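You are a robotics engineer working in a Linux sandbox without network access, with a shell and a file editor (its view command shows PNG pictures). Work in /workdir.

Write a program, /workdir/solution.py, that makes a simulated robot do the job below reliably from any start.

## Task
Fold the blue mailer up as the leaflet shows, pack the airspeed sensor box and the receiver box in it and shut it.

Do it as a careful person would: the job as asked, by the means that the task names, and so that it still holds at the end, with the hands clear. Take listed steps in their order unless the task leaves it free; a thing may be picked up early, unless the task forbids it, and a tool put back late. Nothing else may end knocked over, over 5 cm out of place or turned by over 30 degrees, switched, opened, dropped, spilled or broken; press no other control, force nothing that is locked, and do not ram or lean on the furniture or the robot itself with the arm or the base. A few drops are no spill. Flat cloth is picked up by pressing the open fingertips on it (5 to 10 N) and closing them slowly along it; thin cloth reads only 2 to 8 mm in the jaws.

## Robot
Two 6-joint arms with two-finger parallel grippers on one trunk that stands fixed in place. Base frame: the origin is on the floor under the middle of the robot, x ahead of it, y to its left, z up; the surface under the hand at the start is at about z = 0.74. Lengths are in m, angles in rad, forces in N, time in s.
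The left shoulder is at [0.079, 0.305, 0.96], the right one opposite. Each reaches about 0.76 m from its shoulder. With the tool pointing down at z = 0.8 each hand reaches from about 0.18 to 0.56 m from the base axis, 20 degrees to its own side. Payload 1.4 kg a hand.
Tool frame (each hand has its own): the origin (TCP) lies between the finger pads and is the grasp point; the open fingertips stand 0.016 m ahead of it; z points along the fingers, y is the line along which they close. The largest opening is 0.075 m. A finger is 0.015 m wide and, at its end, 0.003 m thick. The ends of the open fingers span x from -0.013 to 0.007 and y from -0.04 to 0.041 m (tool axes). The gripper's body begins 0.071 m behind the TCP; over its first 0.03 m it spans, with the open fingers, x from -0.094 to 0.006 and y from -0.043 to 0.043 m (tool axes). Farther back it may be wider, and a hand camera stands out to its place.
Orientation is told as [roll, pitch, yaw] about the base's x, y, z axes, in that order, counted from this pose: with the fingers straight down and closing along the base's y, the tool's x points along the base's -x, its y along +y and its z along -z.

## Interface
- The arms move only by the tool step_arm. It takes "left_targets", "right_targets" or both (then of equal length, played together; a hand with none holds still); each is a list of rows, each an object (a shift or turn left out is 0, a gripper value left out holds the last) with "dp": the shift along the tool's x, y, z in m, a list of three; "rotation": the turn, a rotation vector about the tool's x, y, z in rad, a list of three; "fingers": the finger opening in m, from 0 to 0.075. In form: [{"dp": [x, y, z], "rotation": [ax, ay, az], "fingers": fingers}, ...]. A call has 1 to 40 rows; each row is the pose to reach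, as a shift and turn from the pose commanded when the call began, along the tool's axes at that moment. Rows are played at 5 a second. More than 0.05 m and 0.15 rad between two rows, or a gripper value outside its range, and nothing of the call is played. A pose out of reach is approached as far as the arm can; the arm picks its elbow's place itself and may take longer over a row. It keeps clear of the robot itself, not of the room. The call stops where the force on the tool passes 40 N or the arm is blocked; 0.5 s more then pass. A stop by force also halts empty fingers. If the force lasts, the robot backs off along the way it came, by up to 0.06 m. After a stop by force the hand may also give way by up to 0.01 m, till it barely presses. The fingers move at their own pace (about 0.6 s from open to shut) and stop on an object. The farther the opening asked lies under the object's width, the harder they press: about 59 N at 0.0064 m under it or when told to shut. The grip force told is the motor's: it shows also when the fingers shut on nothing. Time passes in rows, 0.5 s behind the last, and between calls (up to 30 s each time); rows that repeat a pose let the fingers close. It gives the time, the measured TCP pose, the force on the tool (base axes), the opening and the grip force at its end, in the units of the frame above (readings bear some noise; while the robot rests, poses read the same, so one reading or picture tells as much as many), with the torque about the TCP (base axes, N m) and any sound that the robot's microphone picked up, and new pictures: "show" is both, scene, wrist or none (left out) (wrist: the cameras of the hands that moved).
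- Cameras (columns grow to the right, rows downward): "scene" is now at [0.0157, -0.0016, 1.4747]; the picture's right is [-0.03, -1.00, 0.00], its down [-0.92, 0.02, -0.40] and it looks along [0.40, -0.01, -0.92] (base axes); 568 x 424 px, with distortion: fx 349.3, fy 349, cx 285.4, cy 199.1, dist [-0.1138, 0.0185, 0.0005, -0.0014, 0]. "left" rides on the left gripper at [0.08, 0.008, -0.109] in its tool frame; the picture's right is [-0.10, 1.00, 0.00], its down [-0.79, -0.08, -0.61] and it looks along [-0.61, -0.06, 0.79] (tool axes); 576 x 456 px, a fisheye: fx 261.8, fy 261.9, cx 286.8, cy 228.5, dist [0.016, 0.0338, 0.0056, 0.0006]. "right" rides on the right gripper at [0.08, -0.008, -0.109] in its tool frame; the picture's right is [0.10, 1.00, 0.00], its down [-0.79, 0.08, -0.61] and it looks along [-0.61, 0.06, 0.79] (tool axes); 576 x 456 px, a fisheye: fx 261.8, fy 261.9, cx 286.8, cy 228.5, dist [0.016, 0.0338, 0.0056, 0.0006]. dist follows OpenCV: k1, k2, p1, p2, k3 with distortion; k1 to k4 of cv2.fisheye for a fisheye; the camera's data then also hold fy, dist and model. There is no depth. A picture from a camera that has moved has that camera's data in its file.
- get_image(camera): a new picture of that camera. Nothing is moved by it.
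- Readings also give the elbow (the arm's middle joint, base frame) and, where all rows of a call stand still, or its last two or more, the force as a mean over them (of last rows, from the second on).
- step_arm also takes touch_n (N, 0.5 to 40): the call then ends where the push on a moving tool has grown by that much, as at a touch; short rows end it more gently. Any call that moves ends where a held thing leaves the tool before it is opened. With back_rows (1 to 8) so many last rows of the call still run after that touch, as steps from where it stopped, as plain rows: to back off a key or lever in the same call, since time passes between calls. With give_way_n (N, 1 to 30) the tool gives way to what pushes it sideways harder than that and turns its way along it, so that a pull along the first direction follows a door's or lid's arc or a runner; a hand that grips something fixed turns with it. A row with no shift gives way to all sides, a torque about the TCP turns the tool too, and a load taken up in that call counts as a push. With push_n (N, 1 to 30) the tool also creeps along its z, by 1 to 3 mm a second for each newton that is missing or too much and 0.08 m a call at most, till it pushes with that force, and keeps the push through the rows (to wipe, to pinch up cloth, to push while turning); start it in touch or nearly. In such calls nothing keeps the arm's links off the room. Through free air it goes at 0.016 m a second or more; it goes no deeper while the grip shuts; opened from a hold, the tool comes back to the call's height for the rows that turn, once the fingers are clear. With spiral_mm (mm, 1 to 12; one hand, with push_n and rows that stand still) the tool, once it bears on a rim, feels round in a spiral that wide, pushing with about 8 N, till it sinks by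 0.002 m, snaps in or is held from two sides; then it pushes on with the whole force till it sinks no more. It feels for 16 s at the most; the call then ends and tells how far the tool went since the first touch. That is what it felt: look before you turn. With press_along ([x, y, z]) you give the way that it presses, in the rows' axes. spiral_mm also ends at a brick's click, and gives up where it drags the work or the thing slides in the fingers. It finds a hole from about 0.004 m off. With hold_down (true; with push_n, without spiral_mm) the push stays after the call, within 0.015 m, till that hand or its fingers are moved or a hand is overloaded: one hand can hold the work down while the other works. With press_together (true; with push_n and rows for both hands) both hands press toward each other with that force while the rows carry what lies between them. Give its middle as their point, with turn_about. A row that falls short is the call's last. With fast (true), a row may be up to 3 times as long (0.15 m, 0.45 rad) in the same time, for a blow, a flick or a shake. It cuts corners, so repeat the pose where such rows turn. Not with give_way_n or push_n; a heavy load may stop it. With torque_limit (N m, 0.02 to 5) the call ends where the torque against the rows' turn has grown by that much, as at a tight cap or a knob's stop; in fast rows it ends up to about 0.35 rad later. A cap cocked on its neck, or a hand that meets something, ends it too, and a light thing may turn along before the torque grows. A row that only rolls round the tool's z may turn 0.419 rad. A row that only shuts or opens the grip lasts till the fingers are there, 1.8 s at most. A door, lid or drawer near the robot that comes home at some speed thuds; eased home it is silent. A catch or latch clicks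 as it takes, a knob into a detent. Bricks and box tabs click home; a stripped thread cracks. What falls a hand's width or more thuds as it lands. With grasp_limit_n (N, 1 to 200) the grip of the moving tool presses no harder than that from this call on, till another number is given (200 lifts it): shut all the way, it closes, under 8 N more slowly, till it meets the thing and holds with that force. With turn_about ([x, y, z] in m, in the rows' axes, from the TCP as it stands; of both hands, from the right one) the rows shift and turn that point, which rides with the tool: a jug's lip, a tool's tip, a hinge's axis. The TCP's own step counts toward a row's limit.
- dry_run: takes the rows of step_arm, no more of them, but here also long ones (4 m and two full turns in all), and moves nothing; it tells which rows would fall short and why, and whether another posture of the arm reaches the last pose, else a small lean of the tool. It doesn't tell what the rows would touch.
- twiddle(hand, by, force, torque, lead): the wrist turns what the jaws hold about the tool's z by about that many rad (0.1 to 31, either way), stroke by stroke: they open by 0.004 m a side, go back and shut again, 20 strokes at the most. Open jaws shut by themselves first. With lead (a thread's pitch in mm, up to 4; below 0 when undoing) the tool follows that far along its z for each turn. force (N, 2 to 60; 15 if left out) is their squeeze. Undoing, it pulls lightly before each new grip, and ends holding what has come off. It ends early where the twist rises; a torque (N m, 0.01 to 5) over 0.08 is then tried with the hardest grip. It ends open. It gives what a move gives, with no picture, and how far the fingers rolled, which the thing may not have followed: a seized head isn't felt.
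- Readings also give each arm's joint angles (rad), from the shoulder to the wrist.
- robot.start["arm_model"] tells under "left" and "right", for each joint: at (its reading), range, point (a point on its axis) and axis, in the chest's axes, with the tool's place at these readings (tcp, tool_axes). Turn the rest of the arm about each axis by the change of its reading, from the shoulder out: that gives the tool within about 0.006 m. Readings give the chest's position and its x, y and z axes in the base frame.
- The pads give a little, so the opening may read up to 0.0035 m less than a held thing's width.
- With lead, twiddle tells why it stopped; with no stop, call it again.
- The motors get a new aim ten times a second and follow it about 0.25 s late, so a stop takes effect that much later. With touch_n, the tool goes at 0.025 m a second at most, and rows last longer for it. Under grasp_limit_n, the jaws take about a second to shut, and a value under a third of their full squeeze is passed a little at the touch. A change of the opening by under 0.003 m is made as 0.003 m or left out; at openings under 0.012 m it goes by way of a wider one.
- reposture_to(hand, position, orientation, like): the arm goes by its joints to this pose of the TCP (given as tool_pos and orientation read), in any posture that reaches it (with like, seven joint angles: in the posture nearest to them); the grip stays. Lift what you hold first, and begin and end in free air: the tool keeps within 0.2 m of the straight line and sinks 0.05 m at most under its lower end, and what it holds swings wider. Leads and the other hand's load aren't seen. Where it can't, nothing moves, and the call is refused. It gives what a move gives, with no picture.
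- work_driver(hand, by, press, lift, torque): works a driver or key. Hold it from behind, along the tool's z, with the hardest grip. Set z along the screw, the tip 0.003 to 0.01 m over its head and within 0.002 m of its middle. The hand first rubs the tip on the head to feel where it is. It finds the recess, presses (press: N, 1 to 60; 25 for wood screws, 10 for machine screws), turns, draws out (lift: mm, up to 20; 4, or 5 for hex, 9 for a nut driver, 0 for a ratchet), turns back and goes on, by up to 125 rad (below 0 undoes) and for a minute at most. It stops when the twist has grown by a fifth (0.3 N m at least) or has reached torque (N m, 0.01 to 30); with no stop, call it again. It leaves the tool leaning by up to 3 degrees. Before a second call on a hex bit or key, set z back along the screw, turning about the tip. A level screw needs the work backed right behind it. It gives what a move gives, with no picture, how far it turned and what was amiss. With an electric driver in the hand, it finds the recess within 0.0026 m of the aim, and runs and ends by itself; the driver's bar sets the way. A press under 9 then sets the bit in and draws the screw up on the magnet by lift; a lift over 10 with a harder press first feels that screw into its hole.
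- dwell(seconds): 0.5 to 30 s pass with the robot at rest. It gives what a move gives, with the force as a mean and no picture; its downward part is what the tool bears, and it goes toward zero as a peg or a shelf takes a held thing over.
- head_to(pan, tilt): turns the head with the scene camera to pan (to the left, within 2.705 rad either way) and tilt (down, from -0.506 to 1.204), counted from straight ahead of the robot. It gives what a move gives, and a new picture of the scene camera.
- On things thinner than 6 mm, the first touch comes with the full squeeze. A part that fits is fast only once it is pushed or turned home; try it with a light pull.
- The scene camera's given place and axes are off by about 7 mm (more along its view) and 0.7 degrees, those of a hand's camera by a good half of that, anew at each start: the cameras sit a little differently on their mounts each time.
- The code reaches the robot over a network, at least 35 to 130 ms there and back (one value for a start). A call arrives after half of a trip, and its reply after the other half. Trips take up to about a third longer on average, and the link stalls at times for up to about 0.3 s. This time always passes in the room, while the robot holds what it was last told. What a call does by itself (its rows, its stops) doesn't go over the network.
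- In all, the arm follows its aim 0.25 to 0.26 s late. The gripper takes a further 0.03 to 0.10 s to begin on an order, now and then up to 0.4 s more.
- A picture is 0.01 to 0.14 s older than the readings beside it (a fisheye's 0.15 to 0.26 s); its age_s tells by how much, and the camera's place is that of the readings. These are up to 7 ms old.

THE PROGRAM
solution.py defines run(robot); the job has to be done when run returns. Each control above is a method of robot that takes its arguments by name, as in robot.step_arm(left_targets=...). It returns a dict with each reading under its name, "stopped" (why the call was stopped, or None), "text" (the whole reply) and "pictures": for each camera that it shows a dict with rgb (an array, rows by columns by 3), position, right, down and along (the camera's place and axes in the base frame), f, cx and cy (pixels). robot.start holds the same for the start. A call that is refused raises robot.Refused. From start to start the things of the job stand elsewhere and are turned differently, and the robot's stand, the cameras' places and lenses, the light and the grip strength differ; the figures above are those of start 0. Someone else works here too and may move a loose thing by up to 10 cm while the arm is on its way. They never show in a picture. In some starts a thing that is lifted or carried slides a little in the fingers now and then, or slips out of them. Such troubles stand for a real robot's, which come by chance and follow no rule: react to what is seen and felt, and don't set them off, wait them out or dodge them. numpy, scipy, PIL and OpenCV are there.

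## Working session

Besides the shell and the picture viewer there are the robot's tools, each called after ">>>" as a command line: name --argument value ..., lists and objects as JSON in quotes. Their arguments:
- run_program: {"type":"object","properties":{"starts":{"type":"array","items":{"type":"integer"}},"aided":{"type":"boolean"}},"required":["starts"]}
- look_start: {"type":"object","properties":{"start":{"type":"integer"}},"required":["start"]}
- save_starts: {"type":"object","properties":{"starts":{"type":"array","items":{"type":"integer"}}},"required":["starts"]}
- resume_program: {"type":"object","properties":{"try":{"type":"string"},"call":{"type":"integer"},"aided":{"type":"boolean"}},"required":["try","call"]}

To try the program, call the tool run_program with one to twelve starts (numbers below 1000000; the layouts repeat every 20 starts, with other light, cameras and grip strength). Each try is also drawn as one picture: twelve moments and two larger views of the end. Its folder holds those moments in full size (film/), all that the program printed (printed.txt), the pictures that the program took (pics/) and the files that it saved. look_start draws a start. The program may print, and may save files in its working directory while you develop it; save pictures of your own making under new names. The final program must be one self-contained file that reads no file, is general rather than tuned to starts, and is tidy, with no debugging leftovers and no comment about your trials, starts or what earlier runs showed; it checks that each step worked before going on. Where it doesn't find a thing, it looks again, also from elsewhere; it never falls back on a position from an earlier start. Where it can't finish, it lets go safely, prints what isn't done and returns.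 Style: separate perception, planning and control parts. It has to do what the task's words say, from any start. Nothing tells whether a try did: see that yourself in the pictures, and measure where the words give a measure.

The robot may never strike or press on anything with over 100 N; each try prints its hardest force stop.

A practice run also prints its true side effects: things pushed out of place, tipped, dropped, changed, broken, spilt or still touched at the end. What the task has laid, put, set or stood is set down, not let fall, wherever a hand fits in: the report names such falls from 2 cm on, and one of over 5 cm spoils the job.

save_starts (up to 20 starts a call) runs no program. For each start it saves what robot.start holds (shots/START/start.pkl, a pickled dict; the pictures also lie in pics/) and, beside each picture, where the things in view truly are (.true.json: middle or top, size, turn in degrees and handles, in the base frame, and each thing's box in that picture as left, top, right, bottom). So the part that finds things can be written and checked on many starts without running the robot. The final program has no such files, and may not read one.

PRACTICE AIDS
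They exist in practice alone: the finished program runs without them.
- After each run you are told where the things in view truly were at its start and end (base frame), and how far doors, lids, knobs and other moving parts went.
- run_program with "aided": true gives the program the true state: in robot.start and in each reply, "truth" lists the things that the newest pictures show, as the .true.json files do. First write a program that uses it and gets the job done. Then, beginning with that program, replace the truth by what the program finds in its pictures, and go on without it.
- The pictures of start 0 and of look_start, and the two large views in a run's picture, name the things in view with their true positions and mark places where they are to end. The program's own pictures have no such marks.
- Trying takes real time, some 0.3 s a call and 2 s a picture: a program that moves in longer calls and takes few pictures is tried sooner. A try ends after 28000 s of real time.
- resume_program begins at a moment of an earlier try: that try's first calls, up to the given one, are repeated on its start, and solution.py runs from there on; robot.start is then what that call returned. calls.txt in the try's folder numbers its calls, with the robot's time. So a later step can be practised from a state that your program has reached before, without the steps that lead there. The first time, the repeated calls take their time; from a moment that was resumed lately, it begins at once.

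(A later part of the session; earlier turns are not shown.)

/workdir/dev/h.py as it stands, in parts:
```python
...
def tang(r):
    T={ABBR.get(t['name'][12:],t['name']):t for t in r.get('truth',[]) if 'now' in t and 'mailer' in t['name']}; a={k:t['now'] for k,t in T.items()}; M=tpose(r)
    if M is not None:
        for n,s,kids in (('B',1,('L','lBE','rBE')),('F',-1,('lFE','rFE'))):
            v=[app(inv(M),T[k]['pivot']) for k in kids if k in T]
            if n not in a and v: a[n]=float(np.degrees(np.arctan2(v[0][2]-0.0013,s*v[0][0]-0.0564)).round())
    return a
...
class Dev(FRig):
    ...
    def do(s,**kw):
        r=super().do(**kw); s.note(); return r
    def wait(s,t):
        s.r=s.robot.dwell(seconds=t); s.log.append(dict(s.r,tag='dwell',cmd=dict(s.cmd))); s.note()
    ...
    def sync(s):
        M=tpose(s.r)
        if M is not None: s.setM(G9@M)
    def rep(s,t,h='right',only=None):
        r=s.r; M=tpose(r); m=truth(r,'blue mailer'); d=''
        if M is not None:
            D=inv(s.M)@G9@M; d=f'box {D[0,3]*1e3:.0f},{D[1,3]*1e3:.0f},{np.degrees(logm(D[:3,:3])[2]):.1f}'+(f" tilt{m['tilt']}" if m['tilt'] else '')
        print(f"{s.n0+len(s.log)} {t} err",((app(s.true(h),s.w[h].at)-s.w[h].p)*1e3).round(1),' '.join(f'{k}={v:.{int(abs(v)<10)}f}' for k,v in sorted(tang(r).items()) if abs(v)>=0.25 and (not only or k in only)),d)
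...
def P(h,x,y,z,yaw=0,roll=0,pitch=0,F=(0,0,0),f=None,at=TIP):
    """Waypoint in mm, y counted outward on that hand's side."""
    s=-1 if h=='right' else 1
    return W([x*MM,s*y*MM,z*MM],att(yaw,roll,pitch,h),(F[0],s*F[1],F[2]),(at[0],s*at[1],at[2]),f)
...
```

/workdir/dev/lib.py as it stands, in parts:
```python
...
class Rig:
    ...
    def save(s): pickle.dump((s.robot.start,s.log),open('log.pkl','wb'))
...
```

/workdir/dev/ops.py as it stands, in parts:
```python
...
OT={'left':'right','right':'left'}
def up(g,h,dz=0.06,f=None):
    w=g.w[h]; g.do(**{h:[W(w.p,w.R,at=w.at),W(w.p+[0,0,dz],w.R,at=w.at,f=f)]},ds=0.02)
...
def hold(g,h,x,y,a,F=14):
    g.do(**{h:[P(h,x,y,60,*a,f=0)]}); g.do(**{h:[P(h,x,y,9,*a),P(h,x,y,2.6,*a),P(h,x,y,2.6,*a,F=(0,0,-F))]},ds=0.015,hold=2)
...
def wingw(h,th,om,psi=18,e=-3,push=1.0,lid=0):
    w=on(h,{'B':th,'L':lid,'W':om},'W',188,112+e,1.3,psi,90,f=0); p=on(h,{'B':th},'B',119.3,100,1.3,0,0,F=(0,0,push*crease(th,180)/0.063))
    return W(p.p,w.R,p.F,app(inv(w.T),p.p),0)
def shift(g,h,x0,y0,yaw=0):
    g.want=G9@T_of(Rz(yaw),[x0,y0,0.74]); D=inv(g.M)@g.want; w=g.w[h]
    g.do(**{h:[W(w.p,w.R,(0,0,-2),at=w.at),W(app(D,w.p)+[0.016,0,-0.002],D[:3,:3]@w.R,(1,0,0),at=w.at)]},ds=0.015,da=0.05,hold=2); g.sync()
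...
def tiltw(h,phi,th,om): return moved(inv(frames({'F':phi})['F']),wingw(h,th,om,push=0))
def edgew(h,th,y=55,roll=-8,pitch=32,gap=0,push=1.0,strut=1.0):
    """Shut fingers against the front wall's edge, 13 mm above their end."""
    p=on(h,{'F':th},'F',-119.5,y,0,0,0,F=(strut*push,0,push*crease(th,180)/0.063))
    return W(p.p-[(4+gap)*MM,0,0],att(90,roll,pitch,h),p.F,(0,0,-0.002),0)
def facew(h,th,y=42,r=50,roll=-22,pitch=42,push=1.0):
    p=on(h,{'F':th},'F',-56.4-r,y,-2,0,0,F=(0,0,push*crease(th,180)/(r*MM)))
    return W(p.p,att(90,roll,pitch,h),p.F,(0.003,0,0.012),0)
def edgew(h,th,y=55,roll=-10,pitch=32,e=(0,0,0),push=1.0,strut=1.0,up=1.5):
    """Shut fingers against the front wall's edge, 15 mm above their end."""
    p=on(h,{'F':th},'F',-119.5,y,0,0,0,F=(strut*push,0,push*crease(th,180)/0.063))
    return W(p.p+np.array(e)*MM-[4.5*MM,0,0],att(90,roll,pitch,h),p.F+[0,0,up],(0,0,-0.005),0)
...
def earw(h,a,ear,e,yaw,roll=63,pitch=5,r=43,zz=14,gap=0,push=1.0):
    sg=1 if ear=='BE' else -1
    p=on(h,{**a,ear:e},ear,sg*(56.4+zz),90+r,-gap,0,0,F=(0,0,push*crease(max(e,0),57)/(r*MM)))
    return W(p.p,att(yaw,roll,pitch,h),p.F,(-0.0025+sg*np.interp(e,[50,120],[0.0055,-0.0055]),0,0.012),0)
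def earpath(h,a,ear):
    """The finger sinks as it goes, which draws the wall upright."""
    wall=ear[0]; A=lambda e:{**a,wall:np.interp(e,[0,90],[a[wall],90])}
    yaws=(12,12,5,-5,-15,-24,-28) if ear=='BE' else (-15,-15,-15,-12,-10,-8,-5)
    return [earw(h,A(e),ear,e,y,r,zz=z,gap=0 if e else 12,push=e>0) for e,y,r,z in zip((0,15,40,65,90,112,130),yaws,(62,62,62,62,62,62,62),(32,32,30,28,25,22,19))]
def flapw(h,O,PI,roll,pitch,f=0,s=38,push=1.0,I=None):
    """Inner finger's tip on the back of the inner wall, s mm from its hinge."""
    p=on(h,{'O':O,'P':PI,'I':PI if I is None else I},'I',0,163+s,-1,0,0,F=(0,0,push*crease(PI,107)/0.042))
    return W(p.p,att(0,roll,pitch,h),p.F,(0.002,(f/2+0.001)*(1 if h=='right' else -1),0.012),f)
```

>>> resume_program --try "053_start9" --call 55 --aided true

```text
start 9: the program ran to its end; ended at 440 s after 34 calls; force stops 0; side effects: spares is still touched; spares front is still touched; picture: runs/057_start9/film.png
truly, at the start (base frame, m): blue mailer middle [0.315, -0.036, 0.741], turned -68.0 degrees; airspeed sensor box middle [0.467, 0.218, 0.749], turned -48.0 degrees; blue mailer inside top [0.319, -0.035, 0.743], turned -68.0 degrees; receiver box middle [0.572, -0.236, 0.749], turned -75.0 degrees; carbon tube middle [0.367, 0.462, 0.759], turned 0.0 degrees; spruce stringer middle [0.367, 0.422, 0.758], turned 0.0 degrees; leading edge strip middle [0.367, 0.375, 0.765], turned 0.0 degrees; battery pack middle [0.357, -0.465, 0.75], turned -86.0 degrees; strip holder middle [0.367, 0.38, 0.75], turned -90.0 degrees; trailing edge strip middle [0.367, 0.312, 0.76], turned 0.0 degrees; clamp bar middle [0.337, -0.615, 0.746], turned -90.0 degrees; autopilot middle [0.462, -0.465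, 0.748], turned -180.0 degrees; satellite antenna middle [0.552, -0.465, 0.773], turned -90.0 degrees; peg strip middle [0.337, -0.765, 0.749], turned -90.0 degrees; blue mailer right inner wall middle [0.387, -0.217, 0.741], turned to 0.0 degrees (shut 90.0, open 0.0); antenna holder middle [0.552, -0.465, 0.75], turned -90.0 degrees
truly, at the end (base frame, m): blue mailer middle [0.406, -0.003, 0.741], turned -89.0 degrees; airspeed sensor box middle [0.49, 0.224, 0.749], turned -59.0 degrees; blue mailer inside top [0.41, -0.002, 0.743], turned -89.0 degrees; receiver box middle [0.577, -0.218, 0.749], turned -75.0 degrees; blue mailer front wall middle [0.354, -0.004, 0.772], turned to 99.2 degrees (shut 90.0, open 0.0); blue mailer left outer wall middle [0.403, 0.122, 0.742], turned to 0.0 degrees (shut 90.0, open 0.0); blue mailer left back ear middle [0.466, 0.114, 0.771], turned to -1.1 degrees (shut 90.0, open 0.0); blue mailer back wall middle [0.469, -0.001, 0.773], turned to 78.3 degrees (shut 90.0, open 0.0); blue mailer right front ear middle [0.352, -0.118, 0.772], turned to -9.1 degrees (shut 90.0, open 0.0); blue mailer left front ear middle [0.348, 0.111, 0.772], turned to -9.1 degrees (shut 90.0, open 0.0); blue mailer left wall top middle [0.402, 0.157, 0.742], turned to -0.1 degrees (shut 90.0, open 0.0); blue mailer right outer wall middle [0.408, -0.128, 0.742], turned to 0.0 degrees (shut 90.0, open 0.0); blue mailer left lid wing middle [0.484, 0.104, 0.857], turned to 0.1 degrees (shut 90.0, open 0.0); blue mailer lid middle [0.486, -0.001, 0.857], turned to 0.6 degrees (shut 90.0, open 0.0); blue mailer left inner wall middle [0.402, 0.192, 0.742], turned to 0.1 degrees (shut 90.0, open 0.0); blue mailer right back ear middle [0.471, -0.116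, 0.771], turned to -1.1 degrees (shut 90.0, open 0.0)
truly, parts that move: blue mailer right inner wall turns from 90 (shut) to 0 (open) degrees: 0 at the start, 0 to 0 on the way, -0 at the end; blue mailer right lid wing turns from 90 (shut) to 0 (open) degrees: 15.9 at the start, -4.6 to 15.9 on the way, 2.1 at the end; blue mailer left outer wall turns from 90 (shut) to 0 (open) degrees: 0.2 at the start, -4.5 to 2.2 on the way, 0 at the end; blue mailer left back ear turns from 90 (shut) to 0 (open) degrees: 0.1 at the start, -3.5 to 0.1 on the way, -1.1 at the end; blue mailer back wall turns from 90 (shut) to 0 (open) degrees: 68.7 at the start, 30.1 to 79.2 on the way, 78.3 at the end; blue mailer left wall top turns from 90 (shut) to 0 (open) degrees: -0 at the start, -0.1 to 2 on the way, -0.1 at the end; blue mailer left front ear turns from 90 (shut) to 0 (open) degrees: 0.2 at the start, -21.1 to 0.4 on the way, -9.1 at the end; blue mailer right back ear turns from 90 (shut) to 0 (open) degrees: 0.1 at the start, -3.5 to 0.1 on the way, -1.1 at the end
0 2 136.3 136.3 72.1 72.0
0 2 140.0 140.0 75.7 75.7
0 2 138.4 138.4 77.5 77.4
30 2 138.5 139.2 82.5 82.5
90 2 138.8 140.0 83.3 83.3
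1 4 141.7 142.3 84.2 84.2
30 4 143.0 144.0 85.9 85.9
```

```bash
cd /workdir; cat > dev/seq.py <<'E'
from ops import *
K=('B','F','L','rBE','rFE','rO','rP','rI','lBE','lFE','lO','lP','lI')
def down(w,F): return W(w.p,w.R,(0,0,-F),w.at,w.f)
def s_tilt(g,h):
    o=OT[h]
    g.do(**{h:[wingw(h,75,15,push=0)]}); up(g,o,0.07)
    g.do(**{o:[P(o,0,60,80,90,-8,25)]})
    shift(g,h,0.41,0.0); g.rep('moved',h)
    hold(g,o,-84,45,(90,-14,25),F=14); g.sync()
    g.do(**{h:[tiltw(h,*a) for a in ((0,75,15),(15,65,14),(30,55,12),(45,45,11),(60,35,10),(78,22,8))]})
    g.do(**{h:[tiltw(h,*a) for a in ((60,35,10),(45,45,11),(34,52,12))]})
    up(g,o,0.07)
    g.do(**{h:[tiltw(h,*a) for a in ((17,64,14),(0,75,15))]}); g.rep('0',h); g.sync()
def s_back(g,h):
    o=OT[h]
    g.do(**{o:[P(o,-60,170,100,90,0,15),P(o,0,200,70,0,15,0)]})
    hold(g,o,0,185,(0,15,0)); g.sync()
    g.do(**{h:[wingw(h,80,13),wingw(h,100,5),wingw(h,120,-3),wingw(h,130,-5),down(wingw(h,143,-5),10)]}); g.rep('140',h)
    g.wait(30); g.rep('held',h)
    g.do(**{h:[wingw(h,122,-5,push=0.5),wingw(h,104,-5,push=0.2),wingw(h,94,-3,push=0)]})
    w=g.w[h]; g.do(**{h:[W(w.p,w.R,at=w.at,f=0.05)]},hold=3)
    g.do(**{h:[W(w.p-0.045*w.R[:,2],w.R,at=w.at)]})
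    g.do(**{h:[P(h,20,200,130,0,40,0),P(h,-20,180,120,60,0,15),P(h,-110,100,100,90,-10,15,f=0)]}); g.rep('rest',h); g.sync()
def s_front(g,h):
    o=OT[h]
    up(g,o,0.08); g.do(**{o:[P(o,-10,190,90,90,-10,35),P(o,10,58,90,90,-10,35)]}); hold(g,o,18,55,(90,-10,35),F=22); g.sync()
    th=tang(g.r).get('F',35)
    a=edgew(h,th,18,gap=12,push=0); b=W(a.p+[0,0,0.04],a.R,at=a.at,f=0)
    g.do(**{h:[b,a]})
    g.do(**{h:[edgew(h,*a) for a in ((th,18),(45,16),(57,14),(68,13))]+[facew(h,82,r=51,pitch=36),facew(h,95),facew(h,110),facew(h,125),facew(h,143,push=3)]}); g.rep('140',h)
    g.wait(30); g.rep('hold',h)
    g.do(**{h:[facew(h,120,push=0.4),facew(h,95,push=0.2),facew(h,70,push=0)]}); up(g,h); g.rep('rest',h); g.sync()
def s_ears(g,h):
    a={'F':84,'B':84}
    g.do(**{h:[P(h,-60,120,120,70,0,25),P(h,0,200,90,20,45,10),P(h,70,175,40,12,62,5)]})
    for ear in ('BE','FE'):
        ws=earpath(h,a,ear); w=ws[0]; s=1 if h=='left' else -1
        g.do(**{h:[W(w.p+[0,s*0.035,0.005],w.R,at=w.at),w]})
        g.do(**{h:ws[1:]}); g.rep('130',h,only=K); g.wait(10)
        yaw=-25 if ear=='BE' else -8; A={'F':90,'B':90}
        g.do(**{h:[earw(h,A,ear,118,yaw,56,zz=10),earw(h,A,ear,100,yaw,54,zz=6,push=0.5),P(h,0,125,14,yaw,54,5),P(h,0,170,40,yaw,58,5)]}); g.rep('off',h,only=K)
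def s_pry(g,h):
    g.do(**{h:[P(h,0,230,60,0,20,5,f=0.05)]}); g.sync()
    Q=lambda d,z,a,b:P(h,0,223.6+d,z,0,5,0,F=(0,-a,b),at=(0,-0.025,0.012),f=0.05)
E
grep -n "at=(0,0.025" runs/055_start9/solution.py; sed -i 's/at=(0,-0.025,0.012),f=0.05)$/at=(0,0.025,0.012),f=0.05)\n    pry2(g,h,Q,60,40,F=9)/' dev/seq.py
cat >> dev/seq.py <<'E'
def s_raise(g,h):
    S=lambda y,z,F=0:P(h,0,y,z,0,52,15,F=(0,0,F),f=0,at=(0.003,-0.002,0.012))
    g.do(**{h:[S(250,45),S(246,8)]}); g.do(**{h:[S(240,1,-1),S(214,1,-1),S(203,12),flapw(h,20,10,52,15)]},ds=0.012); g.rep('20',h,only=K)
    for A in ((40,16,58,22,0),(56,24,62,25,0.02),(72,33,58,25,0.06),(82,45,46,25,0.066)):
        g.do(**{h:[flapw(h,*A)]}); g.rep(str(A[:2]),h,only=K)
E
cat > solution.py <<'E'
import sys; sys.path.insert(0,'/workdir/dev')
from seq import *
def run(robot):
    g=Dev(robot,'053',38); h='right'
    try:
        g.sync(); s_back(g,h); s_front(g,h); s_ears(g,h); s_pry(g,h); s_raise(g,h)
    finally: g.save()
E
python dev/mock.py 2>&1 | tail -5
```

```text
14:        Q=lambda d,z,a,b:P(h,0,223.6+d,z,0,5,0,F=(0,-a,b),at=(0,0.025,0.012),f=0.05)
mock ok 39 calls 243 s
```

```bash
cd /workdir; sed -i 's/at=(0.003,-0.002,0.012))/at=(0.003,0.002,0.012))/' dev/seq.py
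```

```text
(no output)
```

>>> resume_program --try "053_start9" --call 38 --aided true

```text
start 9: the program ran to its end; ended at 249 s after 39 calls; force stops 0; side effects: spares is still touched; spares right inner is still touched; picture: runs/058_start9/film.png
truly, at the start (base frame, m): blue mailer middle [0.315, -0.036, 0.741], turned -68.0 degrees; airspeed sensor box middle [0.467, 0.218, 0.749], turned -48.0 degrees; blue mailer inside top [0.319, -0.035, 0.743], turned -68.0 degrees; receiver box middle [0.572, -0.236, 0.749], turned -75.0 degrees; carbon tube middle [0.367, 0.462, 0.759], turned 0.0 degrees; spruce stringer middle [0.367, 0.422, 0.758], turned 0.0 degrees; leading edge strip middle [0.367, 0.375, 0.765], turned 0.0 degrees; battery pack middle [0.357, -0.465, 0.75], turned -86.0 degrees; strip holder middle [0.367, 0.38, 0.75], turned -90.0 degrees; trailing edge strip middle [0.367, 0.312, 0.76], turned 0.0 degrees; clamp bar middle [0.337, -0.615, 0.746], turned -90.0 degrees; autopilot middle [0.462, -0.465, 0.748], turned -180.0 degrees; satellite antenna middle [0.552, -0.465, 0.773], turned -90.0 degrees; peg strip middle [0.337, -0.765, 0.749], turned -90.0 degrees; blue mailer right inner wall middle [0.387, -0.217, 0.741], turned to 0.0 degrees (shut 90.0, open 0.0); antenna holder middle [0.552, -0.465, 0.75], turned -90.0 degrees
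truly, at the end (base frame, m): blue mailer middle [0.404, -0.002, 0.741], turned -89.0 degrees; airspeed sensor box middle [0.49, 0.224, 0.749], turned -59.0 degrees; blue mailer inside top [0.408, -0.002, 0.743], turned -89.0 degrees; receiver box middle [0.577, -0.218, 0.749], turned -75.0 degrees; blue mailer right wall top middle [0.406, -0.088, 0.807], turned to 45.6 degrees (shut 90.0, open 0.0); blue mailer right outer wall middle [0.406, -0.093, 0.773], turned to 94.5 degrees (shut 90.0, open 0.0); blue mailer right inner wall middle [0.405, -0.057, 0.822], turned to 14.4 degrees (shut 90.0, open 0.0); blue mailer right back ear middle [0.447, -0.084, 0.777], turned to 107.9 degrees (shut 90.0, open 0.0); blue mailer right front ear middle [0.365, -0.085, 0.777], turned to 107.8 degrees (shut 90.0, open 0.0); blue mailer left outer wall middle [0.403, 0.123, 0.742], turned to 0.0 degrees (shut 90.0, open 0.0); blue mailer left back ear middle [0.467, 0.114, 0.771], turned to -0.9 degrees (shut 90.0, open 0.0); blue mailer back wall middle [0.469, -0.001, 0.772], turned to 75.5 degrees (shut 90.0, open 0.0); blue mailer right lid wing middle [0.49, -0.106, 0.856], turned to 2.1 degrees (shut 90.0, open 0.0); blue mailer left front ear middle [0.338, 0.112, 0.771], turned to -1.0 degrees (shut 90.0, open 0.0); blue mailer left wall top middle [0.402, 0.158, 0.742], turned to -0.1 degrees (shut 90.0, open 0.0); blue mailer front wall middle [0.34, -0.003, 0.772], turned to 75.7 degrees (shut 90.0, open 0.0)
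truly, parts that move: blue mailer right inner wall turns from 90 (shut) to 0 (open) degrees: 0 at the start, 0 to 16.6 on the way, 14.4 at the end; blue mailer right lid wing turns from 90 (shut) to 0 (open) degrees: 15.9 at the start, -4.5 to 15.9 on the way, 2.1 at the end; blue mailer left outer wall turns from 90 (shut) to 0 (open) degrees: 0.2 at the start, -4.6 to 2.2 on the way, 0 at the end; blue mailer left back ear turns from 90 (shut) to 0 (open) degrees: 0.1 at the start, -14.3 to 0.1 on the way, -0.9 at the end; blue mailer back wall turns from 90 (shut) to 0 (open) degrees: 68.7 at the start, 30.1 to 84 on the way, 75.5 at the end; blue mailer left wall top turns from 90 (shut) to 0 (open) degrees: -0 at the start, -0.2 to 2.1 on the way, -0.1 at the end; blue mailer left front ear turns from 90 (shut) to 0 (open) degrees: 0.2 at the start, -7.6 to 0.4 on the way, -1 at the end; blue mailer right back ear turns from 90 (shut) to 0 (open) degrees: 0.1 at the start, -14.3 to 131.4 on the way, 107.9 at the end
42 140 err [-7.8 -1.3 -1.7] B=135 F=38 lBE=-4.2 lFE=0.4 lI=1.6 lO=-3.6 lP=1.0 rBE=-4.7 rO=1.0 rW=-4.5 box -2,0,0.0 tilt1
43 held err [-9.9 -0.9 -4.7] B=142 F=36 lBE=-14 lFE=0.4 lI=0.6 lO=-1.6 lP=0.6 rBE=-14 rO=1.0 rW=-4.3 box -1,0,0.0
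47 rest err [-2.8 -0.9 -1.2] B=85 F=34 lBE=-0.9 lFE=0.4 rO=0.3 rW=2.0 box -1,0,0.0
53 140 err [-12.9  -4.1  -7.2] B=83 F=138 L=1.1 lBE=-0.9 lFE=-5.4 rBE=-1.0 rFE=-5.4 box 3,-1,1.7
54 hold err [-11.9  -4.5  -7.5] B=83 F=139 L=1.1 lBE=-0.9 lFE=-7.6 rBE=-1.0 rFE=-7.6 box 3,-1,2.2
56 rest err [-1.7 -1.7 -0.7] B=83 F=82 L=1.1 lBE=-0.9 lFE=-1.0 rFE=-1.0 rW=2.0 box 3,-1,2.2
59 130 err [ 0.6 -1.   1.6] B=77 F=82 lBE=-0.9 lFE=-1.0 rBE=131 rFE=-1.0 box -0,0,-0.0
61 off err [-0.6  0.9 -2.8] B=76 F=82 lBE=-0.9 lFE=-1.0 rBE=78 rFE=-1.0 box -0,0,-0.0
63 130 err [-2.2 -0.5  1.4] B=76 F=78 lBE=-0.9 lFE=-1.0 rBE=82 rFE=128 box -0,0,-0.0
65 off err [-1.1  0.7 -4.6] B=76 F=78 lBE=-0.9 lFE=-1.0 rBE=78 rFE=76 box -0,0,-0.0
70 F9 step8 lift -5.4 0.2 err [-0.5 -4.2 -3.1] F=78 rI=17 rP=17 box 0,0,-0.1
73 20 err [ 4.5 -7.3 -4.3] B=76 F=78 lBE=-0.9 lFE=-1.0 rBE=78 rFE=76 rI=12 rO=15 rP=14 box 1,1,0.2
74 (40, 16) err [ 3.6 -4.3 -5.1] B=76 F=78 lBE=-0.9 lFE=-1.0 rBE=78 rFE=76 rI=9.3 rO=41 rP=11 box 1,1,0.2
75 (56, 24) err [ 2.9 -2.9  0.9] B=76 F=76 lBE=-0.9 lFE=-1.0 rBE=82 rFE=82 rI=9.1 rO=66 rP=10 box 1,1,0.2
76 (72, 33) err [ 0.9 -2.7 -1.3] B=76 F=76 lBE=-0.9 lFE=-1.0 rBE=90 rFE=90 rI=7.6 rO=90 rP=8.9 box 1,1,0.2
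77 (82, 45) err [ 1.9 -5.6  1.9] B=76 F=76 lBE=-0.9 lFE=-1.0 rBE=108 rFE=108 rI=14 rO=94 rP=46 box 1,1,0.2
```

```bash
cd /workdir; ls; wc -l dev/*.py; cat solution.py
```

```text
dev
pics
runs
shots
solution.py
start0
tmp
   24 dev/cam.py
   94 dev/geo.py
   20 dev/gripview.py
   58 dev/h.py
   30 dev/kcal.py
  165 dev/lib.py
   32 dev/mock.py
   10 dev/mos.py
  106 dev/ops.py
   37 dev/opt.py
   47 dev/outl.py
   50 dev/seq.py
   25 dev/stiff.py
   13 dev/tips.py
   10 dev/wr.py
  721 total
import sys; sys.path.insert(0,'/workdir/dev')
from seq import *
def run(robot):
    g=Dev(robot,'053',38); h='right'
    try:
        g.sync(); s_back(g,h); s_front(g,h); s_ears(g,h); s_pry(g,h); s_raise(g,h)
    finally: g.save()
```

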